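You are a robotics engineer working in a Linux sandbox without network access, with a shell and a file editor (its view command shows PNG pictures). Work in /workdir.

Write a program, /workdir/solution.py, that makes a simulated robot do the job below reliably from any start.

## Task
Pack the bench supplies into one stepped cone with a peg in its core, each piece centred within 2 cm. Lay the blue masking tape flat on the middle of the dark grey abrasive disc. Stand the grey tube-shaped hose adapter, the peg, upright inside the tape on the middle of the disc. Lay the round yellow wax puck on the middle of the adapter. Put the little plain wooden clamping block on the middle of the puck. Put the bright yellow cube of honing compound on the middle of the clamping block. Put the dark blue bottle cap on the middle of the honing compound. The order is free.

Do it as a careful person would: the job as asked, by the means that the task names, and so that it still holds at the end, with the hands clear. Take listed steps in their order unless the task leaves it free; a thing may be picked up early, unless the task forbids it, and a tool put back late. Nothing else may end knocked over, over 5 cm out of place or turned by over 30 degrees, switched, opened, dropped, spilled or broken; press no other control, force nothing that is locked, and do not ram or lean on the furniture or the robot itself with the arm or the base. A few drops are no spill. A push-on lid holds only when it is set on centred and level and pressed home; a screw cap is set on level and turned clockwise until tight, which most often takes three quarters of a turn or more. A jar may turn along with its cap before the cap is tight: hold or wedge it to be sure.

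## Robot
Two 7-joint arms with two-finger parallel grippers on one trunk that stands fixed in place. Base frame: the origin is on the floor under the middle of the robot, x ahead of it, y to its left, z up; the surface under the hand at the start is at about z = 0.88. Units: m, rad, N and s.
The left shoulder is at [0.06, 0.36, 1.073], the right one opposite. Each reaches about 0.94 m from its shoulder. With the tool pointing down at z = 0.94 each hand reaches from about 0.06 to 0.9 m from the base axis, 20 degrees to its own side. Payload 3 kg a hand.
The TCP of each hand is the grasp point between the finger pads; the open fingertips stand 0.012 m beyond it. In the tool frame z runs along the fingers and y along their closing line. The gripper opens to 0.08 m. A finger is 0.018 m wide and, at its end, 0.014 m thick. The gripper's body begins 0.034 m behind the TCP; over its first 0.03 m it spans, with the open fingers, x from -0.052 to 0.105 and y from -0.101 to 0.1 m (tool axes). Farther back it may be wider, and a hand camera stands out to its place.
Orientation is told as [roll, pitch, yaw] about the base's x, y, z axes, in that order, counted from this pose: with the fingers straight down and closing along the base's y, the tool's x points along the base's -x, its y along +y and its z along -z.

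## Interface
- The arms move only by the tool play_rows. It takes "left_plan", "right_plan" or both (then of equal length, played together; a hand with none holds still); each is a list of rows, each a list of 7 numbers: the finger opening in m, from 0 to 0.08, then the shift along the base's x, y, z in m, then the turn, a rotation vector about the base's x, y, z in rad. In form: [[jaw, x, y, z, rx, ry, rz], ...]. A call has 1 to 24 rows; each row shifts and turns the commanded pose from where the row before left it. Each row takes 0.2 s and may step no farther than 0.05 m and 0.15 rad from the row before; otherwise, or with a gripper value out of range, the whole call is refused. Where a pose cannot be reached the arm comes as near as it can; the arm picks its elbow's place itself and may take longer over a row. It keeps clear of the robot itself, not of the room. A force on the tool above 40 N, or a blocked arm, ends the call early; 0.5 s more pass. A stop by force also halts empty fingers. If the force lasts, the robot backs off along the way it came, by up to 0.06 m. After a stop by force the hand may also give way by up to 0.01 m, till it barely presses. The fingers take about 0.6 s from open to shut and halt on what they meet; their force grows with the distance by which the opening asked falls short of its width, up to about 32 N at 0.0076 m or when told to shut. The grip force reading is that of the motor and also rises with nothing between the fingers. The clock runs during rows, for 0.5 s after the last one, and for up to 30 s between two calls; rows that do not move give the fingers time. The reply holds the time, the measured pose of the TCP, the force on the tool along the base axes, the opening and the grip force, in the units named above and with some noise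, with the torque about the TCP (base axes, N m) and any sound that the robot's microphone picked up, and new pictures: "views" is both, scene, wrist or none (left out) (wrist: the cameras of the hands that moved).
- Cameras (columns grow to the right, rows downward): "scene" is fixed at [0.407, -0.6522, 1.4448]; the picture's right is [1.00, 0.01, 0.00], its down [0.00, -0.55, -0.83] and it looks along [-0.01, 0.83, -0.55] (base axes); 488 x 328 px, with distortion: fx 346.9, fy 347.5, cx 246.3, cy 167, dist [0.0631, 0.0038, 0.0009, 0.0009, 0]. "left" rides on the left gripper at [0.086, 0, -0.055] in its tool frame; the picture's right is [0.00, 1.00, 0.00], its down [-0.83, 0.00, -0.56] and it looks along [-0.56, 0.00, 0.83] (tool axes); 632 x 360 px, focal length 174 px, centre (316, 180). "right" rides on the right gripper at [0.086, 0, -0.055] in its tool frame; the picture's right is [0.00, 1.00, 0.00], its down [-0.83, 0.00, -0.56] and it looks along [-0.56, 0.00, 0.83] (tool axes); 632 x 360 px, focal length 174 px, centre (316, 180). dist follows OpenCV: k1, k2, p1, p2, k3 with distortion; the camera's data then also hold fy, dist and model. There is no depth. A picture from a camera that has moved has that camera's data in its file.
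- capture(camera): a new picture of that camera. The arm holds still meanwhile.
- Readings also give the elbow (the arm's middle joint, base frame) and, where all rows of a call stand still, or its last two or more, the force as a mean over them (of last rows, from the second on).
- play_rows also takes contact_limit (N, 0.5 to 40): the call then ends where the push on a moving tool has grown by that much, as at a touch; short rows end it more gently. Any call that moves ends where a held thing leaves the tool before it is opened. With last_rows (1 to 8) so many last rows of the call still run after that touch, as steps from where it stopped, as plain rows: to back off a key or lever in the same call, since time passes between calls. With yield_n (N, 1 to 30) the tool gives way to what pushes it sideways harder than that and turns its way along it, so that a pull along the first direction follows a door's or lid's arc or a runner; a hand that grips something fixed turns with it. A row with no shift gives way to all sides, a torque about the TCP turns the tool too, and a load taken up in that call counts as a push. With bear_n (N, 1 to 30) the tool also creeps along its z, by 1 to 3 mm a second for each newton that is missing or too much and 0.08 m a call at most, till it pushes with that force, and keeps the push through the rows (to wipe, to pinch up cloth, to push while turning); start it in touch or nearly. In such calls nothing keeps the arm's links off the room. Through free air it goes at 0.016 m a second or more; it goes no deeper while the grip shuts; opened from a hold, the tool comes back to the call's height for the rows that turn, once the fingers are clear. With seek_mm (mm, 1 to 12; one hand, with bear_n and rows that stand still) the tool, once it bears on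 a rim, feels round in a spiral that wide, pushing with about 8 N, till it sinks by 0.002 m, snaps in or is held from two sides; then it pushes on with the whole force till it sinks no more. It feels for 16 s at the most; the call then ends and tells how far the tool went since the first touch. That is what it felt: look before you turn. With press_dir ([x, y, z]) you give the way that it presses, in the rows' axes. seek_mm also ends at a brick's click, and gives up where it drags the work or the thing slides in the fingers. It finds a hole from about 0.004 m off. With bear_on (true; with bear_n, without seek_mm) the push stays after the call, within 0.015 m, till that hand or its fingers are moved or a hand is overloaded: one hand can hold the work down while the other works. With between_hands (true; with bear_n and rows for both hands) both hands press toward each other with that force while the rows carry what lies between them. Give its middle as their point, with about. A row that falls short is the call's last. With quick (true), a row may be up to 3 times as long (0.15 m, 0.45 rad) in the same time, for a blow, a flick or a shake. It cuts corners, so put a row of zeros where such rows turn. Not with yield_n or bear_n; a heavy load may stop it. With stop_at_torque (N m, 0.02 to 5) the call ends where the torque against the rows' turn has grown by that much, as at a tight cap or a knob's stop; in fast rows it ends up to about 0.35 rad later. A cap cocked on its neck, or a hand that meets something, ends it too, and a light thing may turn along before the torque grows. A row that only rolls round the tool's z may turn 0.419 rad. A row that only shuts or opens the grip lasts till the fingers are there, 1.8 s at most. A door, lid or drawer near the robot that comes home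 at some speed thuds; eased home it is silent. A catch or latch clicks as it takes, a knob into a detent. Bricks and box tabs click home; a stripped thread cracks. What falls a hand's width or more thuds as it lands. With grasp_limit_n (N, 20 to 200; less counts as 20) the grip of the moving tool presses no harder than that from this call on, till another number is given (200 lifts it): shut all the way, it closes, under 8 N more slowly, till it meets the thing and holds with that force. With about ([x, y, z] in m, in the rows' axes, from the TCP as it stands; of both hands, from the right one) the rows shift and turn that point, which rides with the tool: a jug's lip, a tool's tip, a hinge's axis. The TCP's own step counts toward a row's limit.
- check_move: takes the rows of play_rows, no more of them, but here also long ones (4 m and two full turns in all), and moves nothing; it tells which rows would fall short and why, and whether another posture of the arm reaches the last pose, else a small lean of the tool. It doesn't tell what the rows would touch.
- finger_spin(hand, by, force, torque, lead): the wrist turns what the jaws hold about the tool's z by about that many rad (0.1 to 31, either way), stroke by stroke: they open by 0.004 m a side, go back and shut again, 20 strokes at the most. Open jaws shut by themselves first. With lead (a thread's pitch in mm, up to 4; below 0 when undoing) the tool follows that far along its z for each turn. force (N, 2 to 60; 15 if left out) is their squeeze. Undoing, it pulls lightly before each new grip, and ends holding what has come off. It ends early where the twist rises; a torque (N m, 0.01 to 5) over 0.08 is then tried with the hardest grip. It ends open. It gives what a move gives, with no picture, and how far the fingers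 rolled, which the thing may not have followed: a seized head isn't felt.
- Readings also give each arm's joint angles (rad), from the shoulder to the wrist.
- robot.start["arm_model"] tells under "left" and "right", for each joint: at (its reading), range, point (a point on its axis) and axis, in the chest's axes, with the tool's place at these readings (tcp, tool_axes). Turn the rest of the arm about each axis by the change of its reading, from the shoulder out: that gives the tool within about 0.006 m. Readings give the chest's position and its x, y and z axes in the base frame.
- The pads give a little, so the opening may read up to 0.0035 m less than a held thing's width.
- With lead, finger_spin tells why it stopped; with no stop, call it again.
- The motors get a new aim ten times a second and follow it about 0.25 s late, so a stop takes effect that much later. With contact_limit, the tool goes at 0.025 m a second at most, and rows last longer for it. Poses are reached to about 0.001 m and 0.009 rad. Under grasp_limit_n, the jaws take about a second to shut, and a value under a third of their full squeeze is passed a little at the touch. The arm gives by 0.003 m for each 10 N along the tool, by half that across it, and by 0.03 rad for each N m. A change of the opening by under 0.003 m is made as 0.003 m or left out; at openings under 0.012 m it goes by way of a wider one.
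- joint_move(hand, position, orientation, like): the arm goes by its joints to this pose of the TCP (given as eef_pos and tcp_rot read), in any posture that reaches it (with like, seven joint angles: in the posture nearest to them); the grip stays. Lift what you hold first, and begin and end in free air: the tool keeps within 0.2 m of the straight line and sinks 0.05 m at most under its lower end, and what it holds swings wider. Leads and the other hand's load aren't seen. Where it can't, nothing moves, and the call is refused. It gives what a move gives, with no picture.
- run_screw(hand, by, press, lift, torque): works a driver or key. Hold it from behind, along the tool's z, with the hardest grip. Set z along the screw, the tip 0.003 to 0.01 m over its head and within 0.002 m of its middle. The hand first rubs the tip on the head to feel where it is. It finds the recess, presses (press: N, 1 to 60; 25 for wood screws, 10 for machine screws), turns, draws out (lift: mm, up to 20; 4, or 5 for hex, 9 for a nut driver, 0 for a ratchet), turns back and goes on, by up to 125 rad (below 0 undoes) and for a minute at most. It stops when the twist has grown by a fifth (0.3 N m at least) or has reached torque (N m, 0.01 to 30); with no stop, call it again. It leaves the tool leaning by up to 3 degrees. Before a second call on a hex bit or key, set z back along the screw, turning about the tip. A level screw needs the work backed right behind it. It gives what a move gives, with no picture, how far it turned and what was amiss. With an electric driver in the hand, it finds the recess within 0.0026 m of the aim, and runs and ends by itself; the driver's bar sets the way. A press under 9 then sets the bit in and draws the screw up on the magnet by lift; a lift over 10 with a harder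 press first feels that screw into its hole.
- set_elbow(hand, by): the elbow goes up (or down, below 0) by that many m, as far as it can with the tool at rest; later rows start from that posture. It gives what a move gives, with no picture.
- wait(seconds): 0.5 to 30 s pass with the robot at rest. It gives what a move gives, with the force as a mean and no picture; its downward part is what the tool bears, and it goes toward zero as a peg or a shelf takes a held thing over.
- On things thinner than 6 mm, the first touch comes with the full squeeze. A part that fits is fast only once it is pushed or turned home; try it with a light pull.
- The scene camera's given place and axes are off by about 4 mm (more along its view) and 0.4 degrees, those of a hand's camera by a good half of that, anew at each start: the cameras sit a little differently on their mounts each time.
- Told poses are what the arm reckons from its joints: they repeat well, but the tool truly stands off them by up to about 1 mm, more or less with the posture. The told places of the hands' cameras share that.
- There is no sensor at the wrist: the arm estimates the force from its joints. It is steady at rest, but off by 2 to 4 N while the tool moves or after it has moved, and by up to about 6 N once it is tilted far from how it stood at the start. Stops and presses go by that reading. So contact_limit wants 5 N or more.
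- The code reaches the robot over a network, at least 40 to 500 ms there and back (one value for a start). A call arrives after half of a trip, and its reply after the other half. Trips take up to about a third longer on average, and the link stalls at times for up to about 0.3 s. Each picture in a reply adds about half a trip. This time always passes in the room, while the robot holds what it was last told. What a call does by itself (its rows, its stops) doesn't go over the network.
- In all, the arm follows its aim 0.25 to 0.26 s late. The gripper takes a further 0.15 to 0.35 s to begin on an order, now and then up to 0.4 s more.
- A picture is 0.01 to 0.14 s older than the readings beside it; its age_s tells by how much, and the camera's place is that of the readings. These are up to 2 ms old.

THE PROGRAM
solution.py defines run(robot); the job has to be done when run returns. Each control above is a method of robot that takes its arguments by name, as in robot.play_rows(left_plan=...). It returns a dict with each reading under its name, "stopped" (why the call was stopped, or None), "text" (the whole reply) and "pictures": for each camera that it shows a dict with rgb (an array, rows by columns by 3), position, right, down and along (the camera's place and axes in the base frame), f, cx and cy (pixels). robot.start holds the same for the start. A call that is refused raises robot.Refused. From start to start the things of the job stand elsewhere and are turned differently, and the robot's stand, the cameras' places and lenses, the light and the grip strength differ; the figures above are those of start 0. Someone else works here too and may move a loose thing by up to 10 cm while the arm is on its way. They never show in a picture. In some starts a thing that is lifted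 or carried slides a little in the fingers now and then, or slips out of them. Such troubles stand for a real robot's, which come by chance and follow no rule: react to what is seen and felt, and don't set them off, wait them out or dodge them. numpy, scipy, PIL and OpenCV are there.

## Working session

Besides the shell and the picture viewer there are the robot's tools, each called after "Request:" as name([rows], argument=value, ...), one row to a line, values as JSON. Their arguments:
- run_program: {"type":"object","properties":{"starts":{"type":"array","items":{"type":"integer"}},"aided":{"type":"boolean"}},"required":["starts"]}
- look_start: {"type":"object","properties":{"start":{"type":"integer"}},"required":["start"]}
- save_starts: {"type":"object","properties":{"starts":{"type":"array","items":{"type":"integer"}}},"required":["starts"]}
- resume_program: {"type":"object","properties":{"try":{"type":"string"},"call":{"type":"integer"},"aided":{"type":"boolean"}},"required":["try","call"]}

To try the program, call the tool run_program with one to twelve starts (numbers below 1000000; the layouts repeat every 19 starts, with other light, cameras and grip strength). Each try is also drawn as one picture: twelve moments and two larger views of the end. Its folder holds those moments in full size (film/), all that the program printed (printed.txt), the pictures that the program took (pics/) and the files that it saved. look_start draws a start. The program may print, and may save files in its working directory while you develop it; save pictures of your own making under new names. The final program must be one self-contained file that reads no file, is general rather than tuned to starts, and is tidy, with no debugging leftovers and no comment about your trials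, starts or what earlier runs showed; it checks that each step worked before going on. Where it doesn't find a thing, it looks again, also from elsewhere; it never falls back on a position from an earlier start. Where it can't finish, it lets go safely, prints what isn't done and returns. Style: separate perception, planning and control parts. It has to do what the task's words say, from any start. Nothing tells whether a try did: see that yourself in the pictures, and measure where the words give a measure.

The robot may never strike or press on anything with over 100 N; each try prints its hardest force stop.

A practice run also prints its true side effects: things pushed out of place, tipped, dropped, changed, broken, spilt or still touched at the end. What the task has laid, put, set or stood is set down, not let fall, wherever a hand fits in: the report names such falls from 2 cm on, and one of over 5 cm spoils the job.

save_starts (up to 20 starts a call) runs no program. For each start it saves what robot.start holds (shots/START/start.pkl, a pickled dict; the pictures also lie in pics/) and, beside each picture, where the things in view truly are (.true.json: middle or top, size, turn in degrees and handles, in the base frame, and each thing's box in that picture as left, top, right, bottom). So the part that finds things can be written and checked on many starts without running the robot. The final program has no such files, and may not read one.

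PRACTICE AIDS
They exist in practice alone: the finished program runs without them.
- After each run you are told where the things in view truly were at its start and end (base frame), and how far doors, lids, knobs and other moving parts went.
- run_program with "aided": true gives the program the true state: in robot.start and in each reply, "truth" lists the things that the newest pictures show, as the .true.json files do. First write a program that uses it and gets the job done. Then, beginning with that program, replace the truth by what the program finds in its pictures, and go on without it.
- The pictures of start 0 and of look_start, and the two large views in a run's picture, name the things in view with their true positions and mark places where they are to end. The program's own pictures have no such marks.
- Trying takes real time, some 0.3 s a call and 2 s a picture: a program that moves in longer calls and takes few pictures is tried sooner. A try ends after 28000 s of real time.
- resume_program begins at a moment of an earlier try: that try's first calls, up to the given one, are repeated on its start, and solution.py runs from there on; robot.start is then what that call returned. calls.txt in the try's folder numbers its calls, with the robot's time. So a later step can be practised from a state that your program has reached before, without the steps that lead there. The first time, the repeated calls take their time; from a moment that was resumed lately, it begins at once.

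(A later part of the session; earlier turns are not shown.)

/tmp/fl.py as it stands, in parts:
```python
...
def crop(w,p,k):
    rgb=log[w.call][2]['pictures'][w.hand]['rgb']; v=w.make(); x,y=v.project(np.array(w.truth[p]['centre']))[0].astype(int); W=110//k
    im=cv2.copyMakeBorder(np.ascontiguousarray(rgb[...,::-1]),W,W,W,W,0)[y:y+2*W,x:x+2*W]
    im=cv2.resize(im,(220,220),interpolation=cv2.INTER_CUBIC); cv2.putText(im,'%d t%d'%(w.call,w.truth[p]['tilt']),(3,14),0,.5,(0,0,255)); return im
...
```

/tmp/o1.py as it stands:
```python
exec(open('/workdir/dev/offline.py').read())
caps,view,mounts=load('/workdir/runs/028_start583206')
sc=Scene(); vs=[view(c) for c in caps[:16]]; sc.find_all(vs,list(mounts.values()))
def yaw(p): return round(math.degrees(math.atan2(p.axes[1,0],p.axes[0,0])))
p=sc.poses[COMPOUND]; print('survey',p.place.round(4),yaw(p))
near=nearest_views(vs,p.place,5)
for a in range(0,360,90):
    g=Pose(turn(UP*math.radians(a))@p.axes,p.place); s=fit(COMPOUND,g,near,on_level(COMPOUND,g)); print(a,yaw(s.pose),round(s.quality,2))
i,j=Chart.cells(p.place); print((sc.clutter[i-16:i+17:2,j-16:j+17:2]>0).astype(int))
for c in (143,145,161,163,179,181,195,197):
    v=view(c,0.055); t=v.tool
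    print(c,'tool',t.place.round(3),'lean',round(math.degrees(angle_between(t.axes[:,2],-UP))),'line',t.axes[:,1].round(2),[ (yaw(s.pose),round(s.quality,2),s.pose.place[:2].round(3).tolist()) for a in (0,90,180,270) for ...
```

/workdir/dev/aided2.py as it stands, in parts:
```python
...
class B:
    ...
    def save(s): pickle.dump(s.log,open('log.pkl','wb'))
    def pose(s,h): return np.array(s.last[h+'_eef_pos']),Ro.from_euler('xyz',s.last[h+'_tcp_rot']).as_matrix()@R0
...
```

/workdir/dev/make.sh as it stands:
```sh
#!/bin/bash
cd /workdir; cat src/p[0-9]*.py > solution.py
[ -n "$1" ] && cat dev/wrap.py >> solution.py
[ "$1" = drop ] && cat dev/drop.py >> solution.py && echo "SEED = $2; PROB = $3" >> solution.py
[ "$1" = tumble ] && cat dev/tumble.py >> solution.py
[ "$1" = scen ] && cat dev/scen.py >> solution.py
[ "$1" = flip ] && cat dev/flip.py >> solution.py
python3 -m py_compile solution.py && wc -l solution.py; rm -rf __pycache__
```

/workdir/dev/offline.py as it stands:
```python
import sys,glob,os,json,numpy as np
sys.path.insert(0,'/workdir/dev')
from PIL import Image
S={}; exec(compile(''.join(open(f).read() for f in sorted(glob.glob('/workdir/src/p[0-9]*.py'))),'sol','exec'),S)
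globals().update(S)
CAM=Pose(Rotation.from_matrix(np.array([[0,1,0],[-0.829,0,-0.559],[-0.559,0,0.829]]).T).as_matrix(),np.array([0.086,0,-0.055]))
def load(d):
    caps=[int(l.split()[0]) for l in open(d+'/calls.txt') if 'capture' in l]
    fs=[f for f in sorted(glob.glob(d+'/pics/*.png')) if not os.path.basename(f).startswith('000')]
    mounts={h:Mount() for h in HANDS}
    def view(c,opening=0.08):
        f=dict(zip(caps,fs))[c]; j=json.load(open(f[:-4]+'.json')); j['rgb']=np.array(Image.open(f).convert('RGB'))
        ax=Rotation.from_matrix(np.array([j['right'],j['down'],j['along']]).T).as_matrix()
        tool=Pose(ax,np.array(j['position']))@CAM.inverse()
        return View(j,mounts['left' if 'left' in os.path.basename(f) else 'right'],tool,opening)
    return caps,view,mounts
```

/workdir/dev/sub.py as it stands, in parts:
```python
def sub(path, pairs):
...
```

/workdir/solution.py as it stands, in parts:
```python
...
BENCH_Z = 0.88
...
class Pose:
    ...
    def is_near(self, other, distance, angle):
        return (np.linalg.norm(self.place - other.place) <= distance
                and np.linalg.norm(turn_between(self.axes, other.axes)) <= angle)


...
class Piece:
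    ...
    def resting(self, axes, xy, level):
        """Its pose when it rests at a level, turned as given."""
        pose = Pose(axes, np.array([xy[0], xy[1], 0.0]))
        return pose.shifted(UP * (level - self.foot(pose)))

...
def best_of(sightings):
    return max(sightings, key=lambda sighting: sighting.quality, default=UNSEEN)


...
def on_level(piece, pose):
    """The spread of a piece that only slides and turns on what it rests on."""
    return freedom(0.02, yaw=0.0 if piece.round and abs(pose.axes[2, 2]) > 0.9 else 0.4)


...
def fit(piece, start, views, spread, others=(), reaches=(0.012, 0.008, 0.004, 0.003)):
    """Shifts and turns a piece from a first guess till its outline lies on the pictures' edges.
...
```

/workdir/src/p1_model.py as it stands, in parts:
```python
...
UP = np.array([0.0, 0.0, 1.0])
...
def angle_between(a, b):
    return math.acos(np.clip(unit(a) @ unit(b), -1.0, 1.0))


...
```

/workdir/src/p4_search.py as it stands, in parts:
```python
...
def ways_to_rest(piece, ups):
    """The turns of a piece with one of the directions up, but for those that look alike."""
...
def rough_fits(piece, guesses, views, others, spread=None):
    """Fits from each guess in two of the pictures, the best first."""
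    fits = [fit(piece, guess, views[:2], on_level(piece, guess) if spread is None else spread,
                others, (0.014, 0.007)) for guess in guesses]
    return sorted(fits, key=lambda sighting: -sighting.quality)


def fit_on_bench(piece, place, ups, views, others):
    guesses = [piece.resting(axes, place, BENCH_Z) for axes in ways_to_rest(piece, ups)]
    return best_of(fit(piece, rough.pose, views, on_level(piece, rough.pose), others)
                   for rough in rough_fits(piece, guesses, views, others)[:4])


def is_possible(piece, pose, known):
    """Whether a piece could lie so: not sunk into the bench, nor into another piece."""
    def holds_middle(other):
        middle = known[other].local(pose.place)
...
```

```bash
cd /workdir; cat > /tmp/e2.py <<'EOF'
import sys; sys.path.insert(0,'/workdir/dev')
from sub import sub
sub('p4_search.py',[
('''def fit_on_bench(piece, place, ups, views, others):
    guesses = [piece.resting(axes, place, BENCH_Z) for axes in ways_to_rest(piece, ups)]
    return best_of(fit(piece, rough.pose, views, on_level(piece, rough.pose), others)
                   for rough in rough_fits(piece, guesses, views, others)[:4])
''','''def fit_on_bench(piece, place, ups, views, others):
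    """The best sighting near a place, refined from the best few rough fits that differ."""
    guesses = [piece.resting(axes, place, BENCH_Z) for axes in ways_to_rest(piece, ups)]
    starts = []
    for rough in rough_fits(piece, guesses, views, others):
        if not any(rough.pose.is_near(start, 0.01, 0.4) for start in starts):
            starts.append(rough.pose)
    return best_of(fit(piece, start, views, on_level(piece, start), others) for start in starts[:4])
''')])
EOF
python3 /tmp/e2.py; awk 'length>100' src/*.py; dev/make.sh; cp solution.py dev/solution_v3.py; python3 /tmp/o1.py | head -1
```

```text
1868 solution.py
survey [ 0.4555 -0.1639  0.893 ] 88
```

Request:
run_program(starts=[760000,760001,760002,760003,760004,760005,760006,760007])

```text
start 760000: the program ran to its end; ended at 275 s after 160 calls; force stops 0; side effects: none; picture: runs/030_start760000/film.png
truly, at the start (base frame, m): masking tape middle [0.469, 0.234, 0.892], turned 14.0 degrees; abrasive disc middle [0.45, 0.047, 0.884], turned -90.0 degrees; hose adapter middle [0.462, 0.4, 0.925], turned -14.0 degrees; beeswax puck middle [0.392, -0.128, 0.891], turned -52.0 degrees; clamping block middle [0.712, -0.071, 0.893], turned 19.0 degrees; honing compound middle [0.52, -0.067, 0.893], turned -3.0 degrees; lid middle [0.53, -0.233, 0.888], turned -90.0 degrees; walnut panel middle [0.659, -0.193, 0.889], turned -90.0 degrees; carbide insert middle [0.612, -0.02, 0.885], turned -81.0 degrees; sanding block middle [0.634, -0.353, 0.895], turned -5.0 degrees; carbide insert middle [0.636, -0.02, 0.885], turned -63.0 degrees; insert tray middle [0.624, 0.0, 0.888], turned -90.0 degrees; carbide insert middle [0.612, 0.02, 0.885], turned -90.0 degrees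; worn carbide insert middle [0.629, 0.22, 0.954], turned -108.0 degrees; insert screw middle [0.629, 0.22, 0.951], turned -90.0 degrees; carbide insert middle [0.636, 0.02, 0.885], turned -72.0 degrees
truly, at the end (base frame, m): masking tape middle [0.449, 0.048, 0.901], turned 15.0 degrees; abrasive disc middle [0.45, 0.047, 0.884], turned -90.0 degrees; hose adapter middle [0.451, 0.047, 0.934], turned -44.0 degrees; beeswax puck middle [0.45, 0.048, 0.99], turned -52.0 degrees; clamping block middle [0.451, 0.047, 1.014], turned -41.0 degrees; honing compound middle [0.45, 0.047, 1.04], turned -34.0 degrees; lid middle [0.449, 0.047, 1.061], turned -60.0 degrees; beech blank middle [0.424, -0.433, 0.9], turned -85.0 degrees; wax tin lid middle [0.554, -0.453, 0.916], turned -90.0 degrees; wax tin middle [0.554, -0.453, 0.899], turned -90.0 degrees; wooden mallet middle [0.544, -0.613, 0.91], turned 2.0 degrees; waterstone middle [0.624, 0.51, 0.898], turned -90.0 degrees; sanding block middle [0.634, -0.353, 0.895], turned -5.0 degrees
Taking the masking tape to the stack.
The masking tape has slid in the fingers.
Taking the hose adapter to the stack.
Taking the wax puck to the stack.
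Taking the clamping block to the stack.
Taking the honing compound to the stack.
Taking the bottle cap to the stack.
The stack is complete.

start 760001: the program ran to its end; ended at 283 s after 168 calls; force stops 0; side effects: none; picture: runs/030_start760001/film.png
truly, at the start (base frame, m): masking tape middle [0.409, 0.249, 0.892], turned 88.0 degrees; abrasive disc middle [0.45, 0.11, 0.884], turned -90.0 degrees; hose adapter middle [0.523, 0.667, 0.925], turned 123.0 degrees; beeswax puck middle [0.384, -0.051, 0.891], turned 58.0 degrees; clamping block middle [0.554, -0.097, 0.893], turned 14.0 degrees; honing compound middle [0.455, -0.163, 0.893], turned 89.0 degrees; lid middle [0.53, -0.17, 0.888], turned -90.0 degrees; worn carbide insert middle [0.629, 0.22, 0.954], turned -108.0 degrees; carbide insert middle [0.612, -0.02, 0.885], turned -81.0 degrees; helical cutterhead middle [0.629, 0.23, 0.923], turned -90.0 degrees; carbide insert middle [0.636, -0.02, 0.885], turned -63.0 degrees; insert tray middle [0.624, 0.0, 0.888], turned -90.0 degrees; carbide insert middle [0.612, 0.02, 0.885], turned -90.0 degrees; carbide insert middle [0.636, 0.02, 0.885], turned -72.0 degrees; walnut panel middle [0.659, -0.13, 0.889], turned -90.0 degrees; star wrench middle [0.74, 0.01, 0.889], turned -90.0 degrees
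truly, at the end (base frame, m): masking tape middle [0.45, 0.109, 0.901], turned 88.0 degrees; abrasive disc middle [0.45, 0.11, 0.884], turned -90.0 degrees; hose adapter middle [0.45, 0.109, 0.934], turned 63.0 degrees; beeswax puck middle [0.45, 0.11, 0.99], turned 88.0 degrees; clamping block middle [0.449, 0.109, 1.014], turned 44.0 degrees; honing compound middle [0.449, 0.111, 1.04], turned 58.0 degrees; lid middle [0.45, 0.11, 1.061], turned -60.0 degrees; beech blank middle [0.424, -0.37, 0.9], turned -85.0 degrees; wax tin lid middle [0.554, -0.39, 0.916], turned -90.0 degrees; wooden mallet middle [0.544, -0.55, 0.91], turned 2.0 degrees; wax tin middle [0.554, -0.39, 0.899], turned -90.0 degrees; waterstone middle [0.624, 0.51, 0.898], turned -90.0 degrees; pine board middle [0.514, 0.89, 0.894], turned -90.0 degrees; bench chisel middle [0.709, 0.504, 0.891], turned 180.0 degrees
truly, parts that move: walnut peg slides from 0 (shut) to 20 (open) mm: 0 at the start, 0 to 0 on the way, 0 at the end
Taking the masking tape to the stack.
Taking the hose adapter to the stack.
Taking the wax puck to the stack.
Taking the clamping block to the stack.
Taking the honing compound to the stack.
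Taking the bottle cap to the stack.
The stack is complete.

start 760002: the program ran to its end; ended at 325 s after 192 calls; force stops 0; side effects: none; picture: runs/030_start760002/film.png
truly, at the start (base frame, m): masking tape middle [0.4, 0.272, 0.892], turned -41.0 degrees; abrasive disc middle [0.425, 0.073, 0.884], turned 72.0 degrees; hose adapter middle [0.387, 0.409, 0.925], turned -103.0 degrees; beeswax puck middle [0.405, -0.259, 0.891], turned 72.0 degrees; clamping block middle [0.735, -0.104, 0.893], turned -121.0 degrees; honing compound middle [0.379, -0.155, 0.893], turned -66.0 degrees; lid middle [0.586, -0.28, 0.888], turned -90.0 degrees; worn carbide insert middle [0.629, 0.22, 0.954], turned -108.0 degrees; helical cutterhead middle [0.629, 0.23, 0.923], turned -90.0 degrees; walnut panel middle [0.715, -0.24, 0.889], turned -90.0 degrees; carbide insert middle [0.612, -0.02, 0.885], turned -81.0 degrees; carbide insert middle [0.636, -0.02, 0.885], turned -63.0 degrees; cutterhead cradle middle [0.629, 0.22, 0.903], turned -90.0 degrees; insert tray middle [0.624, 0.0, 0.888], turned -90.0 degrees; waterstone middle [0.624, 0.51, 0.898], turned -90.0 degrees; carbide insert middle [0.612, 0.02, 0.885], turned -90.0 degrees
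truly, at the end (base frame, m): masking tape middle [0.424, 0.073, 0.901], turned -39.0 degrees; abrasive disc middle [0.425, 0.073, 0.884], turned 72.0 degrees; hose adapter middle [0.425, 0.073, 0.934], turned -133.0 degrees; beeswax puck middle [0.424, 0.074, 0.99], turned 72.0 degrees; clamping block middle [0.424, 0.073, 1.014], turned -120.0 degrees; honing compound middle [0.424, 0.074, 1.04], turned -64.0 degrees; lid middle [0.425, 0.073, 1.061], turned -30.0 degrees; beech blank middle [0.48, -0.48, 0.9], turned -85.0 degrees; wax tin lid middle [0.61, -0.5, 0.916], turned -90.0 degrees; wax tin middle [0.61, -0.5, 0.899], turned -90.0 degrees; waterstone middle [0.624, 0.51, 0.898], turned -90.0 degrees; wooden mallet middle [0.6, -0.66, 0.91], turned 2.0 degrees
Taking the masking tape to the stack.
Setback: the masking tape is not where it was.
Taking the masking tape to the stack.
Taking the hose adapter to the stack.
Taking the wax puck to the stack.
Taking the clamping block to the stack.
Taking the honing compound to the stack.
Taking the bottle cap to the stack.
The stack is complete.

start 760003: the program ran to its end; ended at 284 s after 168 calls; force stops 0; side effects: none; picture: runs/030_start760003/film.png
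truly, at the start (base frame, m): masking tape middle [0.418, 0.177, 0.892], turned -172.0 degrees; abrasive disc middle [0.45, -0.064, 0.884], turned -5.0 degrees; hose adapter middle [0.327, 0.418, 0.925], turned -124.0 degrees; beeswax puck middle [0.364, -0.422, 0.891], turned -80.0 degrees; clamping block middle [0.613, -0.167, 0.893], turned -11.0 degrees; honing compound middle [0.312, -0.226, 0.893], turned 2.0 degrees; lid middle [0.48, -0.361, 0.888], turned -90.0 degrees; worn carbide insert middle [0.579, 0.17, 0.954], turned -108.0 degrees; helical cutterhead middle [0.579, 0.18, 0.923], turned -90.0 degrees; cutterhead cradle middle [0.579, 0.17, 0.903], turned -90.0 degrees; brass brush middle [0.661, 0.169, 0.889], turned -87.0 degrees; carbide insert middle [0.562, -0.03, 0.885], turned -90.0 degrees; carbide insert middle [0.586, -0.03, 0.885], turned -72.0 degrees; walnut panel middle [0.609, -0.321, 0.889], turned -90.0 degrees; bench dog middle [0.734, 0.22, 0.891], turned -10.0 degrees; insert tray middle [0.574, -0.05, 0.888], turned -90.0 degrees
truly, at the end (base frame, m): masking tape middle [0.45, -0.064, 0.901], turned -176.0 degrees; abrasive disc middle [0.45, -0.064, 0.884], turned -5.0 degrees; hose adapter middle [0.452, -0.065, 0.934], turned 176.0 degrees; beeswax puck middle [0.45, -0.065, 0.99], turned -80.0 degrees; clamping block middle [0.451, -0.063, 1.014], turned 19.0 degrees; honing compound middle [0.451, -0.065, 1.04], turned 32.0 degrees; lid middle [0.45, -0.065, 1.061], turned -60.0 degrees; beech blank middle [0.374, -0.561, 0.9], turned -85.0 degrees; wax tin lid middle [0.504, -0.581, 0.916], turned -90.0 degrees; wax tin middle [0.504, -0.581, 0.899], turned -90.0 degrees; waterstone middle [0.574, 0.46, 0.898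], turned -90.0 degrees; sanding block middle [0.584, -0.481, 0.895], turned -5.0 degrees; wooden mallet middle [0.494, -0.741, 0.91], turned 2.0 degrees; pine board middle [0.464, 0.84, 0.894], turned -90.0 degrees; low-angle block plane middle [0.634, 0.736, 0.906], turned -86.0 degrees; bench chisel middle [0.659, 0.454, 0.891], turned 180.0 degrees
Taking the masking tape to the stack.
Taking the hose adapter to the stack.
Taking the wax puck to the stack.
Taking the clamping block to the stack.
Taking the honing compound to the stack.
Taking the bottle cap to the stack.
The stack is complete.

start 760004: the program ran to its end; ended at 358 s after 172 calls; force stops 0; side effects: none; picture: runs/030_start760004/film.png
truly, at the start (base frame, m): masking tape middle [0.451, 0.225, 0.892], turned -97.0 degrees; abrasive disc middle [0.382, 0.04, 0.884], turned -43.0 degrees; hose adapter middle [0.378, 0.473, 0.925], turned -7.0 degrees; beeswax puck middle [0.321, -0.19, 0.891], turned -162.0 degrees; clamping block middle [0.455, -0.169, 0.893], turned -26.0 degrees; honing compound middle [0.297, -0.32, 0.893], turned -96.0 degrees; lid middle [0.442, -0.23, 0.888], turned -90.0 degrees; worn carbide insert middle [0.579, 0.27, 0.954], turned -108.0 degrees; insert screw middle [0.579, 0.27, 0.951], turned -90.0 degrees; helical cutterhead middle [0.579, 0.28, 0.923], turned -90.0 degrees; walnut panel middle [0.571, -0.19, 0.889], turned -90.0 degrees; cutterhead cradle middle [0.579, 0.27, 0.903], turned -90.0 degrees; brass brush middle [0.661, 0.269, 0.889], turned -87.0 degrees; sanding block middle [0.546, -0.35, 0.895], turned -5.0 degrees; bench dog middle [0.734, 0.319, 0.891], turned -10.0 degrees; carbide insert middle [0.562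, 0.03, 0.885], turned -81.0 degrees
truly, at the end (base frame, m): masking tape middle [0.381, 0.039, 0.901], turned -99.0 degrees; abrasive disc middle [0.382, 0.04, 0.884], turned -43.0 degrees; hose adapter middle [0.382, 0.038, 0.934], turned -67.0 degrees; beeswax puck middle [0.382, 0.04, 0.99], turned -162.0 degrees; clamping block middle [0.382, 0.04, 1.014], turned -26.0 degrees; honing compound middle [0.381, 0.04, 1.04], turned -126.0 degrees; lid middle [0.381, 0.04, 1.061], turned -90.0 degrees; beech blank middle [0.336, -0.43, 0.9], turned -85.0 degrees; wax tin lid middle [0.466, -0.45, 0.916], turned -90.0 degrees; wax tin middle [0.466, -0.45, 0.899], turned -90.0 degrees; wooden mallet middle [0.456, -0.61, 0.91], turned 2.0 degrees; waterstone middle [0.574, 0.56, 0.898], turned -90.0 degrees; sanding block middle [0.546, -0.35, 0.895], turned -5.0 degrees; bench chisel middle [0.659, 0.554, 0.891], turned 180.0 degrees; worn carbide insert middle [0.579, 0.27, 0.954], turned -108.0 degrees; insert screw middle [0.579, 0.27, 0.951], turned -90.0 degrees
Taking the masking tape to the stack.
Taking the hose adapter to the stack.
Taking the wax puck to the stack.
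Taking the clamping block to the stack.
Taking the honing compound to the stack.
Taking the bottle cap to the stack.
The stack is complete.

start 760005: the program ran to its end; ended at 319 s after 166 calls; force stops 0; side effects: none; picture: runs/030_start760005/film.png
truly, at the start (base frame, m): masking tape middle [0.435, 0.098, 0.892], turned 99.0 degrees; abrasive disc middle [0.514, -0.095, 0.884], turned -85.0 degrees; hose adapter middle [0.484, 0.323, 0.925], turned -164.0 degrees; beeswax puck middle [0.707, -0.164, 0.891], turned -159.0 degrees; clamping block middle [0.415, -0.31, 0.893], turned 71.0 degrees; honing compound middle [0.556, -0.282, 0.893], turned -106.0 degrees; lid middle [0.58, -0.336, 0.888], turned -90.0 degrees; worn carbide insert middle [0.679, 0.22, 0.954], turned -108.0 degrees; insert screw middle [0.679, 0.22, 0.951], turned -90.0 degrees; helical cutterhead middle [0.679, 0.23, 0.923], turned -90.0 degrees; cutterhead cradle middle [0.679, 0.22, 0.903], turned -90.0 degrees; brass brush middle [0.761, 0.219, 0.889], turned -87.0 degrees; carbide insert middle [0.662, 0.02, 0.885], turned -90.0 degrees; carbide insert middle [0.686, 0.02, 0.885], turned -72.0 degrees; walnut panel middle [0.709, -0.296, 0.889], turned -90.0 degrees; insert tray middle [0.674, 0.0, 0.888], turned -90.0 degrees
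truly, at the end (base frame, m): masking tape middle [0.513, -0.095, 0.901], turned 105.0 degrees; abrasive disc middle [0.514, -0.096, 0.884], turned -85.0 degrees; hose adapter middle [0.514, -0.095, 0.934], turned 161.0 degrees; beeswax puck middle [0.514, -0.097, 0.99], turned -69.0 degrees; clamping block middle [0.513, -0.098, 1.014], turned 100.0 degrees; honing compound middle [0.512, -0.097, 1.04], turned -76.0 degrees; lid middle [0.512, -0.096, 1.061], turned -60.0 degrees; beech blank middle [0.474, -0.536, 0.9], turned -85.0 degrees; wax tin lid middle [0.604, -0.556, 0.916], turned -90.0 degrees; wax tin middle [0.604, -0.556, 0.899], turned -90.0 degrees; waterstone middle [0.674, 0.51, 0.898], turned -90.0 degrees; wooden mallet middle [0.594, -0.716, 0.91], turned 2.0 degrees; sanding block middle [0.684, -0.456, 0.895], turned -5.0 degrees
Taking the masking tape to the stack.
The masking tape has slid in the fingers.
Taking the hose adapter to the stack.
The hose adapter has slid in the fingers.
Taking the wax puck to the stack.
Taking the clamping block to the stack.
Taking the honing compound to the stack.
Taking the bottle cap to the stack.
The stack is complete.

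start 760006: the program ran to its end; ended at 328 s after 196 calls; force stops 0; side effects: none; picture: runs/030_start760006/film.png
truly, at the start (base frame, m): masking tape middle [0.424, 0.288, 0.892], turned 10.0 degrees; abrasive disc middle [0.433, 0.106, 0.884], turned -75.0 degrees; hose adapter middle [0.302, 0.608, 0.925], turned 82.0 degrees; beeswax puck middle [0.367, -0.134, 0.891], turned -3.0 degrees; clamping block middle [0.715, -0.094, 0.893], turned -35.0 degrees; honing compound middle [0.3, -0.353, 0.893], turned 108.0 degrees; lid middle [0.48, -0.183, 0.888], turned -90.0 degrees; worn carbide insert middle [0.579, 0.22, 0.954], turned -108.0 degrees; helical cutterhead middle [0.579, 0.23, 0.923], turned -90.0 degrees; walnut panel middle [0.609, -0.143, 0.889], turned -90.0 degrees; cutterhead cradle middle [0.579, 0.22, 0.903], turned -90.0 degrees; carbide insert middle [0.562, -0.02, 0.885], turned -81.0 degrees; carbide insert middle [0.586, -0.02, 0.885], turned -63.0 degrees; insert tray middle [0.574, 0.0, 0.888], turned -90.0 degrees; carbide insert middle [0.562, 0.02, 0.885], turned -90.0 degrees; carbide insert middle [0.586, 0.02, 0.885], turned -72.0 degrees
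truly, at the end (base frame, m): masking tape middle [0.432, 0.105, 0.901], turned 11.0 degrees; abrasive disc middle [0.433, 0.106, 0.884], turned -75.0 degrees; hose adapter middle [0.434, 0.106, 0.934], turned 23.0 degrees; beeswax puck middle [0.433, 0.107, 0.99], turned -3.0 degrees; clamping block middle [0.433, 0.105, 1.014], turned 56.0 degrees; honing compound middle [0.432, 0.106, 1.04], turned 76.0 degrees; lid middle [0.432, 0.107, 1.061], turned -90.0 degrees; beech blank middle [0.374, -0.383, 0.9], turned -85.0 degrees; wax tin lid middle [0.504, -0.403, 0.916], turned -90.0 degrees; wooden mallet middle [0.494, -0.563, 0.91], turned 2.0 degrees; wax tin middle [0.504, -0.403, 0.899], turned -90.0 degrees; waterstone middle [0.574, 0.51, 0.898], turned -90.0 degrees; bench chisel middle [0.659, 0.504, 0.891], turned 180.0 degrees; pine board middle [0.465, 0.89, 0.894], turned -90.0 degrees; low-angle block plane middle [0.634, 0.785, 0.906], turned -86.0 degrees; sanding block middle [0.584, -0.303, 0.895], turned -5.0 degrees
Taking the masking tape to the stack.
Taking the hose adapter to the stack.
Setback: the hose adapter is not where it was.
Taking the hose adapter to the stack.
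Taking the wax puck to the stack.
Taking the clamping block to the stack.
Taking the honing compound to the stack.
Taking the bottle cap to the stack.
The stack is complete.

start 760007: the program ran to its end; ended at 388 s after 202 calls; force stops 1, the hardest at 40 N; side effects: none; picture: runs/030_start760007/film.png
truly, at the start (base frame, m): masking tape middle [0.437, 0.393, 0.892], turned 96.0 degrees; abrasive disc middle [0.46, 0.13, 0.884], turned -92.0 degrees; hose adapter middle [0.49, 0.592, 0.925], turned 87.0 degrees; beeswax puck middle [0.376, -0.059, 0.891], turned -122.0 degrees; clamping block middle [0.48, -0.103, 0.893], turned 66.0 degrees; honing compound middle [0.466, -0.177, 0.893], turned -151.0 degrees; lid middle [0.53, -0.175, 0.888], turned -90.0 degrees; worn carbide insert middle [0.629, 0.27, 0.954], turned -108.0 degrees; walnut panel middle [0.659, -0.135, 0.889], turned -90.0 degrees; helical cutterhead middle [0.629, 0.28, 0.923], turned -90.0 degrees; cutterhead cradle middle [0.629, 0.27, 0.903], turned -90.0 degrees; sanding block middle [0.634, -0.295, 0.895], turned -5.0 degrees; carbide insert middle [0.612, 0.03, 0.885], turned -81.0 degrees; carbide insert middle [0.636, 0.03, 0.885], turned -63.0 degrees; waterstone middle [0.624, 0.56, 0.898], turned -90.0 degrees; insert tray middle [0.624, 0.05, 0.888], turned -90.0 degrees
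truly, at the end (base frame, m): masking tape middle [0.46, 0.131, 0.901], turned 72.0 degrees; abrasive disc middle [0.46, 0.129, 0.884], turned -92.0 degrees; hose adapter middle [0.461, 0.13, 0.934], turned 27.0 degrees; beeswax puck middle [0.459, 0.13, 0.99], turned -122.0 degrees; clamping block middle [0.459, 0.129, 1.014], turned 66.0 degrees; honing compound middle [0.458, 0.129, 1.04], turned -144.0 degrees; lid middle [0.459, 0.129, 1.061], turned -90.0 degrees; beech blank middle [0.424, -0.375, 0.9], turned -85.0 degrees; wax tin lid middle [0.554, -0.395, 0.916], turned -90.0 degrees; wooden mallet middle [0.544, -0.555, 0.91], turned 2.0 degrees; wax tin middle [0.554, -0.395, 0.899], turned -90.0 degrees; waterstone middle [0.624, 0.56, 0.898], turned -90.0 degrees
Taking the masking tape to the stack.
The masking tape has slid in the fingers.
Taking the hose adapter to the stack.
Taking the wax puck to the stack.
Taking the clamping block to the stack.
Taking the honing compound to the stack.
The honing compound has slid in the fingers.
Setback: the honing compound slipped out of the fingers.
Setback: the hand was held up with the honing compound.
Taking the honing compound to the stack.
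The honing compound has slid in the fingers.
Taking the bottle cap to the stack.
The stack is complete.
```

```bash
cd /workdir; d=runs/030_start760007; sed -n '112,160p' $d/calls.txt | awk '{printf "%s:%s:%s ",$1,$2,substr($4,1,4)}'; echo; cat > /tmp/o4.py <<'EOF'
exec(open('/workdir/dev/offline.py').read())
from PIL import ImageDraw
d='/workdir/runs/030_start760007'
caps,view,mounts=load(d)
fs=[f for f in sorted(glob.glob(d+'/pics/*.png')) if not os.path.basename(f).startswith('000')]
m=dict(zip(caps,fs))
sel=[c for c in caps if 118<=c<=150][:12]
W=Image.new('RGB',(4*320,3*260))
for i,c in enumerate(sel):
    t=view(c).tool; print(c,t.place.round(3),'lean',round(math.degrees(angle_between(t.axes[:,2],-UP))),'line',t.axes[:,1].round(2))
    im=Image.open(m[c]).crop((156,80,476,340)); ImageDraw.Draw(im).text((3,3),str(c),fill='red'); W.paste(im,((i%4)*320,(i//4)*260))
W.save('/workdir/dev/z.png')
EOF
python3 /tmp/o4.py
```

```text
112:215.5:play 113:216.9:play 114:219.2:play 115:220.6:play 116:220.8:capt 117:227.3:play 118:227.6:chec 119:233.2:play 120:234.8:play 121:235.2:capt 122:237.4:play 123:237.7:capt 124:240.7:play 125:242.1:play 126:242.4:capt 127:245.5:play 128:245.8:capt 129:247.9:play 130:249.7:wait 131:251.7:play 132:253.3:play 133:256.7:play 134:257.0:capt 135:260.6:play 136:260.9:capt 137:264.5:play 138:264.8:capt 139:268.2:play 140:268.5:capt 141:277.4:chec 142:282.6:play 143:283.6:play 144:283.9:capt 145:286.2:play 146:286.5:capt 147:289.5:play 148:291.4:play 149:291.7:capt 150:294.0:play 151:294.3:capt 152:297.6:play 153:297.9:capt 154:300.8:play 155:301.1:capt 156:303.1:play 157:305.5:play 158:306.9:play 159:308.9:play 160:310.3:play 
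121 [ 0.466 -0.179  1.022] lean 0 line [0.87 0.49 0.01]
123 [ 0.467 -0.178  0.936] lean 1 line [ 0.87  0.49 -0.  ]
126 [ 0.467 -0.178  0.893] lean 0 line [ 0.87  0.49 -0.  ]
128 [ 0.465 -0.094  0.905] lean 0 line [ 0.79  0.61 -0.01]
134 [ 0.435 -0.119  1.109] lean 0 line [-0.65  0.76 -0.  ]
136 [ 0.435 -0.068  1.109] lean 0 line [ 0.64  0.77 -0.  ]
138 [ 0.487 -0.061  1.109] lean 1 line [ 0.84 -0.54  0.  ]
140 [ 0.502 -0.109  1.109] lean 0 line [-0.38 -0.92  0.  ]
144 [ 0.465 -0.095  1.025] lean 0 line [0.79 0.62 0.  ]
146 [ 0.466 -0.094  0.936] lean 0 line [ 0.78  0.62 -0.01]
149 [ 0.466 -0.094  0.893] lean 0 line [0.79 0.62 0.  ]
```

View /workdir/dev/z.png

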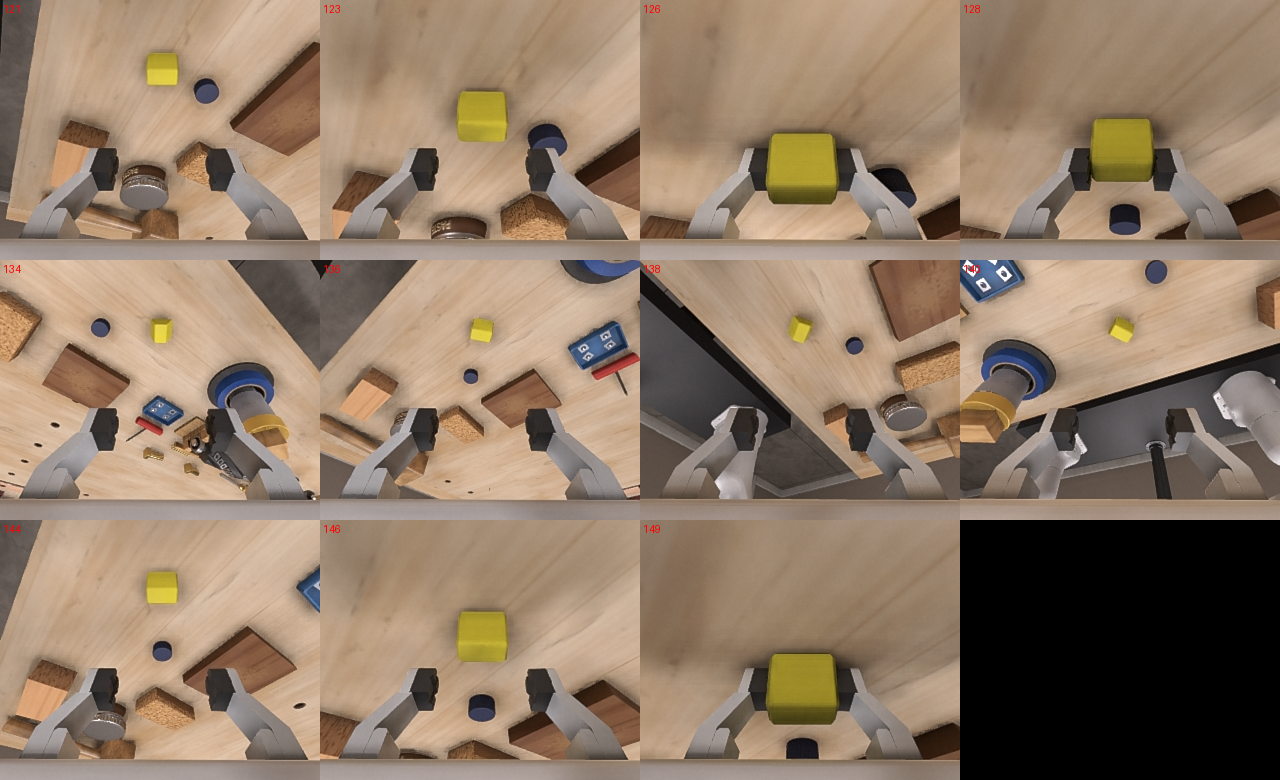

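Request:
run_program(starts=[760008,760009,760010,760011,760012,760013])

```text
start 760008: the program ran to its end; ended at 346 s after 191 calls; force stops 0; side effects: none; picture: runs/031_start760008/film.png
truly, at the start (base frame, m): masking tape middle [0.508, 0.29, 0.892], turned 179.0 degrees; abrasive disc middle [0.382, -0.025, 0.884], turned 93.0 degrees; hose adapter middle [0.462, 0.463, 0.925], turned -141.0 degrees; beeswax puck middle [0.451, -0.159, 0.891], turned 79.0 degrees; clamping block middle [0.624, -0.123, 0.893], turned 0.0 degrees; honing compound middle [0.435, -0.29, 0.893], turned 21.0 degrees; lid middle [0.53, -0.315, 0.888], turned -90.0 degrees; worn carbide insert middle [0.629, 0.22, 0.954], turned -108.0 degrees; helical cutterhead middle [0.629, 0.23, 0.923], turned -90.0 degrees; cutterhead cradle middle [0.629, 0.22, 0.903], turned -90.0 degrees; brass brush middle [0.711, 0.219, 0.889], turned -87.0 degrees; carbide insert middle [0.612, 0.02, 0.885], turned -90.0 degrees; walnut panel middle [0.659, -0.275, 0.889], turned -90.0 degrees; carbide insert middle [0.636, 0.02, 0.885], turned -72.0 degrees; insert tray middle [0.624, 0.0, 0.888], turned -90.0 degrees; carbide insert middle [0.612, -0.02, 0.885], turned -81.0 degrees
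truly, at the end (base frame, m): masking tape middle [0.383, -0.024, 0.901], turned 180.0 degrees; abrasive disc middle [0.382, -0.025, 0.884], turned 93.0 degrees; hose adapter middle [0.382, -0.025, 0.934], turned 159.0 degrees; beeswax puck middle [0.382, -0.026, 0.99], turned 49.0 degrees; clamping block middle [0.381, -0.025, 1.014], turned 30.0 degrees; honing compound middle [0.382, -0.027, 1.04], turned -40.0 degrees; lid middle [0.382, -0.026, 1.061], turned -30.0 degrees; beech blank middle [0.424, -0.515, 0.9], turned -85.0 degrees; wax tin lid middle [0.554, -0.535, 0.916], turned -90.0 degrees; wax tin middle [0.554, -0.535, 0.899], turned -90.0 degrees; waterstone middle [0.624, 0.51, 0.898], turned -90.0 degrees; wooden mallet middle [0.544, -0.695, 0.91], turned 2.0 degrees; sanding block middle [0.634, -0.435, 0.895], turned -5.0 degrees
Taking the masking tape to the stack.
Setback: the masking tape is not where it was.
Taking the masking tape to the stack.
Taking the hose adapter to the stack.
Taking the wax puck to the stack.
Taking the clamping block to the stack.
Taking the honing compound to the stack.
Taking the bottle cap to the stack.
The stack is complete.

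start 760009: the program ran to its end; ended at 298 s after 164 calls; force stops 0; side effects: none; picture: runs/031_start760009/film.png
truly, at the start (base frame, m): masking tape middle [0.384, 0.119, 0.892], turned -175.0 degrees; abrasive disc middle [0.464, -0.027, 0.884], turned -89.0 degrees; hose adapter middle [0.391, 0.406, 0.925], turned -163.0 degrees; beeswax puck middle [0.42, -0.265, 0.891], turned -96.0 degrees; clamping block middle [0.545, -0.246, 0.893], turned 75.0 degrees; honing compound middle [0.414, -0.38, 0.893], turned -36.0 degrees; lid middle [0.53, -0.313, 0.888], turned -90.0 degrees; worn carbide insert middle [0.629, 0.22, 0.954], turned -108.0 degrees; wax tin lid middle [0.554, -0.533, 0.916], turned -90.0 degrees; beech blank middle [0.424, -0.513, 0.9], turned -85.0 degrees; helical cutterhead middle [0.629, 0.23, 0.923], turned -90.0 degrees; sanding block middle [0.634, -0.433, 0.895], turned -5.0 degrees; wax tin middle [0.554, -0.533, 0.899], turned -90.0 degrees; carbide insert middle [0.612, 0.02, 0.885], turned -90.0 degrees; carbide insert middle [0.636, 0.02, 0.885], turned -72.0 degrees; cutterhead cradle middle [0.629, 0.22, 0.903], turned -90.0 degrees
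truly, at the end (base frame, m): masking tape middle [0.464, -0.027, 0.901], turned -173.0 degrees; abrasive disc middle [0.464, -0.027, 0.884], turned -89.0 degrees; hose adapter middle [0.464, -0.027, 0.934], turned 167.0 degrees; beeswax puck middle [0.464, -0.028, 0.99], turned -96.0 degrees; clamping block middle [0.464, -0.028, 1.014], turned 44.0 degrees; honing compound middle [0.466, -0.028, 1.04], turned -66.0 degrees; lid middle [0.464, -0.028, 1.061], turned -60.0 degrees; beech blank middle [0.424, -0.513, 0.9], turned -85.0 degrees; wax tin lid middle [0.554, -0.533, 0.916], turned -90.0 degrees; wax tin middle [0.554, -0.533, 0.899], turned -90.0 degrees; waterstone middle [0.624, 0.51, 0.898], turned -90.0 degrees; wooden mallet middle [0.544, -0.693, 0.91], turned 2.0 degrees; sanding block middle [0.634, -0.433, 0.895], turned -5.0 degrees
Taking the masking tape to the stack.
Taking the hose adapter to the stack.
Taking the wax puck to the stack.
Taking the clamping block to the stack.
Taking the honing compound to the stack.
Taking the bottle cap to the stack.
The stack is complete.

start 760010: the program ran to its end; ended at 399 s after 194 calls; force stops 0; side effects: none; picture: runs/031_start760010/film.png
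truly, at the start (base frame, m): masking tape middle [0.349, 0.247, 0.892], turned -106.0 degrees; abrasive disc middle [0.39, 0.024, 0.884], turned 32.0 degrees; hose adapter middle [0.413, 0.547, 0.925], turned 164.0 degrees; beeswax puck middle [0.331, -0.144, 0.891], turned 179.0 degrees; clamping block middle [0.616, -0.071, 0.893], turned -19.0 degrees; honing compound middle [0.439, -0.341, 0.893], turned -80.0 degrees; lid middle [0.438, -0.23, 0.888], turned -90.0 degrees; worn carbide insert middle [0.579, 0.27, 0.954], turned -108.0 degrees; insert screw middle [0.579, 0.27, 0.951], turned -90.0 degrees; helical cutterhead middle [0.579, 0.28, 0.923], turned -90.0 degrees; walnut panel middle [0.567, -0.19, 0.889], turned -90.0 degrees; cutterhead cradle middle [0.579, 0.27, 0.903], turned -90.0 degrees; brass brush middle [0.661, 0.269, 0.889], turned -87.0 degrees; bench dog middle [0.734, 0.32, 0.891], turned -10.0 degrees; sanding block middle [0.542, -0.35, 0.895], turned -5.0 degrees; carbide insert middle [0.562, 0.03, 0.885], turned -81.0 degrees
truly, at the end (base frame, m): masking tape middle [0.389, 0.023, 0.901], turned -102.0 degrees; abrasive disc middle [0.39, 0.024, 0.884], turned 32.0 degrees; hose adapter middle [0.39, 0.024, 0.934], turned 103.0 degrees; beeswax puck middle [0.39, 0.025, 0.99], turned 179.0 degrees; clamping block middle [0.39, 0.024, 1.014], turned -19.0 degrees; honing compound middle [0.389, 0.026, 1.04], turned -50.0 degrees; lid middle [0.387, 0.027, 1.061], turned -60.0 degrees; beech blank middle [0.332, -0.43, 0.9], turned -85.0 degrees; wax tin lid middle [0.462, -0.45, 0.916], turned -90.0 degrees; wax tin middle [0.462, -0.45, 0.899], turned -90.0 degrees; wooden mallet middle [0.452, -0.61, 0.91], turned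 2.0 degrees; waterstone middle [0.574, 0.56, 0.898], turned -90.0 degrees; sanding block middle [0.542, -0.35, 0.895], turned -5.0 degrees; bench chisel middle [0.659, 0.554, 0.891], turned 180.0 degrees; helical cutterhead middle [0.579, 0.28, 0.923], turned -90.0 degrees; bench chisel middle [0.705, 0.554, 0.891], turned 178.0 degrees
Taking the masking tape to the stack.
Setback: the masking tape is not where it was.
Taking the masking tape to the stack.
Taking the hose adapter to the stack.
Taking the wax puck to the stack.
Taking the clamping block to the stack.
Taking the honing compound to the stack.
Taking the bottle cap to the stack.
The stack is complete.

start 760011: the program ran to its end; ended at 328 s after 169 calls; force stops 0; side effects: none; picture: runs/031_start760011/film.png
truly, at the start (base frame, m): masking tape middle [0.5, 0.208, 0.892], turned -64.0 degrees; abrasive disc middle [0.413, -0.016, 0.884], turned -12.0 degrees; hose adapter middle [0.495, 0.348, 0.925], turned 157.0 degrees; beeswax puck middle [0.382, -0.185, 0.891], turned -89.0 degrees; clamping block middle [0.43, -0.266, 0.893], turned 81.0 degrees; honing compound middle [0.363, -0.326, 0.893], turned 118.0 degrees; lid middle [0.495, -0.28, 0.888], turned -90.0 degrees; worn carbide insert middle [0.629, 0.22, 0.954], turned -108.0 degrees; helical cutterhead middle [0.629, 0.23, 0.923], turned -90.0 degrees; cutterhead cradle middle [0.629, 0.22, 0.903], turned -90.0 degrees; brass brush middle [0.711, 0.219, 0.889], turned -87.0 degrees; carbide insert middle [0.612, 0.02, 0.885], turned -90.0 degrees; carbide insert middle [0.636, 0.02, 0.885], turned -72.0 degrees; sanding block middle [0.6, -0.4, 0.895], turned -5.0 degrees; walnut panel middle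 [0.625, -0.24, 0.889], turned -90.0 degrees; insert tray middle [0.624, 0.0, 0.888], turned -90.0 degrees
truly, at the end (base frame, m): masking tape middle [0.412, -0.016, 0.901], turned -64.0 degrees; abrasive disc middle [0.413, -0.016, 0.884], turned -12.0 degrees; hose adapter middle [0.413, -0.016, 0.934], turned 127.0 degrees; beeswax puck middle [0.413, -0.014, 0.99], turned -89.0 degrees; clamping block middle [0.412, -0.016, 1.014], turned 112.0 degrees; honing compound middle [0.411, -0.015, 1.04], turned -153.0 degrees; lid middle [0.412, -0.016, 1.061], turned -60.0 degrees; beech blank middle [0.39, -0.48, 0.9], turned -85.0 degrees; wax tin lid middle [0.52, -0.5, 0.916], turned -90.0 degrees; wax tin middle [0.52, -0.5, 0.899], turned -90.0 degrees; wooden mallet middle [0.51, -0.66, 0.91], turned 2.0 degrees; waterstone middle [0.624, 0.51, 0.898], turned -90.0 degrees; sanding block middle [0.6, -0.4, 0.895], turned -5.0 degrees; bench chisel middle [0.709, 0.504, 0.891], turned 180.0 degrees
Taking the masking tape to the stack.
The masking tape has slid in the fingers.
Taking the hose adapter to the stack.
Taking the wax puck to the stack.
Taking the clamping block to the stack.
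The clamping block has slid in the fingers.
Taking the honing compound to the stack.
The honing compound has slid in the fingers.
Taking the bottle cap to the stack.
The stack is complete.

start 760012: the program ran to its end; ended at 294 s after 168 calls; force stops 0; side effects: none; picture: runs/031_start760012/film.png
truly, at the start (base frame, m): masking tape middle [0.393, 0.199, 0.892], turned 83.0 degrees; abrasive disc middle [0.486, 0.036, 0.884], turned -19.0 degrees; hose adapter middle [0.529, 0.513, 0.925], turned 178.0 degrees; beeswax puck middle [0.445, -0.144, 0.891], turned -46.0 degrees; clamping block middle [0.545, -0.168, 0.893], turned 140.0 degrees; honing compound middle [0.369, -0.335, 0.893], turned 157.0 degrees; lid middle [0.53, -0.239, 0.888], turned -90.0 degrees; worn carbide insert middle [0.629, 0.17, 0.954], turned -108.0 degrees; helical cutterhead middle [0.629, 0.18, 0.923], turned -90.0 degrees; cutterhead cradle middle [0.629, 0.17, 0.903], turned -90.0 degrees; brass brush middle [0.711, 0.169, 0.889], turned -87.0 degrees; sanding block middle [0.634, -0.359, 0.895], turned -5.0 degrees; wax tin lid middle [0.554, -0.459, 0.916], turned -90.0 degrees; bench dog middle [0.784, 0.219, 0.891], turned -10.0 degrees; walnut panel middle [0.659, -0.199, 0.889], turned -90.0 degrees; wax tin middle [0.554, -0.459, 0.899], turned -90.0 degrees
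truly, at the end (base frame, m): masking tape middle [0.485, 0.035, 0.901], turned 83.0 degrees; abrasive disc middle [0.486, 0.036, 0.884], turned -19.0 degrees; hose adapter middle [0.487, 0.036, 0.934], turned 117.0 degrees; beeswax puck middle [0.485, 0.036, 0.99], turned -45.0 degrees; clamping block middle [0.485, 0.036, 1.014], turned 140.0 degrees; honing compound middle [0.486, 0.036, 1.04], turned -145.0 degrees; lid middle [0.485, 0.035, 1.061], turned -30.0 degrees; beech blank middle [0.424, -0.439, 0.9], turned -85.0 degrees; wax tin lid middle [0.554, -0.459, 0.916], turned -90.0 degrees; wax tin middle [0.554, -0.459, 0.899], turned -90.0 degrees; wooden mallet middle [0.544, -0.619, 0.91], turned 2.0 degrees; waterstone middle [0.624, 0.46, 0.898], turned -90.0 degrees; pine board middle [0.515, 0.84, 0.894], turned -90.0 degrees; sanding block middle [0.634, -0.359, 0.895], turned -5.0 degrees; bench chisel middle [0.709, 0.454, 0.891], turned 180.0 degrees
Taking the masking tape to the stack.
Taking the hose adapter to the stack.
Taking the wax puck to the stack.
Taking the clamping block to the stack.
Taking the honing compound to the stack.
Taking the bottle cap to the stack.
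The stack is complete.

start 760013: the program ran to its end; ended at 324 s after 193 calls; force stops 0; side effects: none; picture: runs/031_start760013/film.png
truly, at the start (base frame, m): masking tape middle [0.563, 0.127, 0.892], turned 96.0 degrees; abrasive disc middle [0.456, -0.05, 0.884], turned 37.0 degrees; hose adapter middle [0.571, 0.519, 0.925], turned 100.0 degrees; beeswax puck middle [0.498, -0.231, 0.891], turned 56.0 degrees; clamping block middle [0.678, -0.131, 0.893], turned 136.0 degrees; honing compound middle [0.43, -0.405, 0.893], turned -131.0 degrees; lid middle [0.58, -0.312, 0.888], turned -90.0 degrees; worn carbide insert middle [0.679, 0.22, 0.954], turned -108.0 degrees; helical cutterhead middle [0.679, 0.23, 0.923], turned -90.0 degrees; cutterhead cradle middle [0.679, 0.22, 0.903], turned -90.0 degrees; brass brush middle [0.761, 0.219, 0.889], turned -87.0 degrees; carbide insert middle [0.662, 0.02, 0.885], turned -90.0 degrees; carbide insert middle [0.686, 0.02, 0.885], turned -72.0 degrees; insert tray middle [0.674, 0.0, 0.888], turned -90.0 degrees; carbide insert middle [0.662, -0.02, 0.885], turned -81.0 degrees; bench dog middle [0.834, 0.27, 0.891], turned -10.0 degrees
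truly, at the end (base frame, m): masking tape middle [0.456, -0.049, 0.901], turned 67.0 degrees; abrasive disc middle [0.456, -0.05, 0.884], turned 37.0 degrees; hose adapter middle [0.456, -0.049, 0.934], turned 40.0 degrees; beeswax puck middle [0.455, -0.051, 0.99], turned 60.0 degrees; clamping block middle [0.456, -0.051, 1.014], turned 135.0 degrees; honing compound middle [0.456, -0.05, 1.04], turned -71.0 degrees; lid middle [0.456, -0.051, 1.061], turned -60.0 degrees; beech blank middle [0.474, -0.512, 0.9], turned -85.0 degrees; wax tin lid middle [0.604, -0.532, 0.916], turned -90.0 degrees; wax tin middle [0.604, -0.532, 0.899], turned -90.0 degrees; waterstone middle [0.674, 0.51, 0.898], turned -90.0 degrees; wooden mallet middle [0.594, -0.692, 0.91], turned 2.0 degrees; sanding block middle [0.684, -0.432, 0.895], turned -5.0 degrees
Taking the masking tape to the stack.
Taking the hose adapter to the stack.
Taking the wax puck to the stack.
Setback: the wax puck slipped out of the fingers.
Taking the wax puck to the stack.
Taking the clamping block to the stack.
Taking the honing compound to the stack.
Taking the bottle cap to the stack.
The stack is complete.
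```

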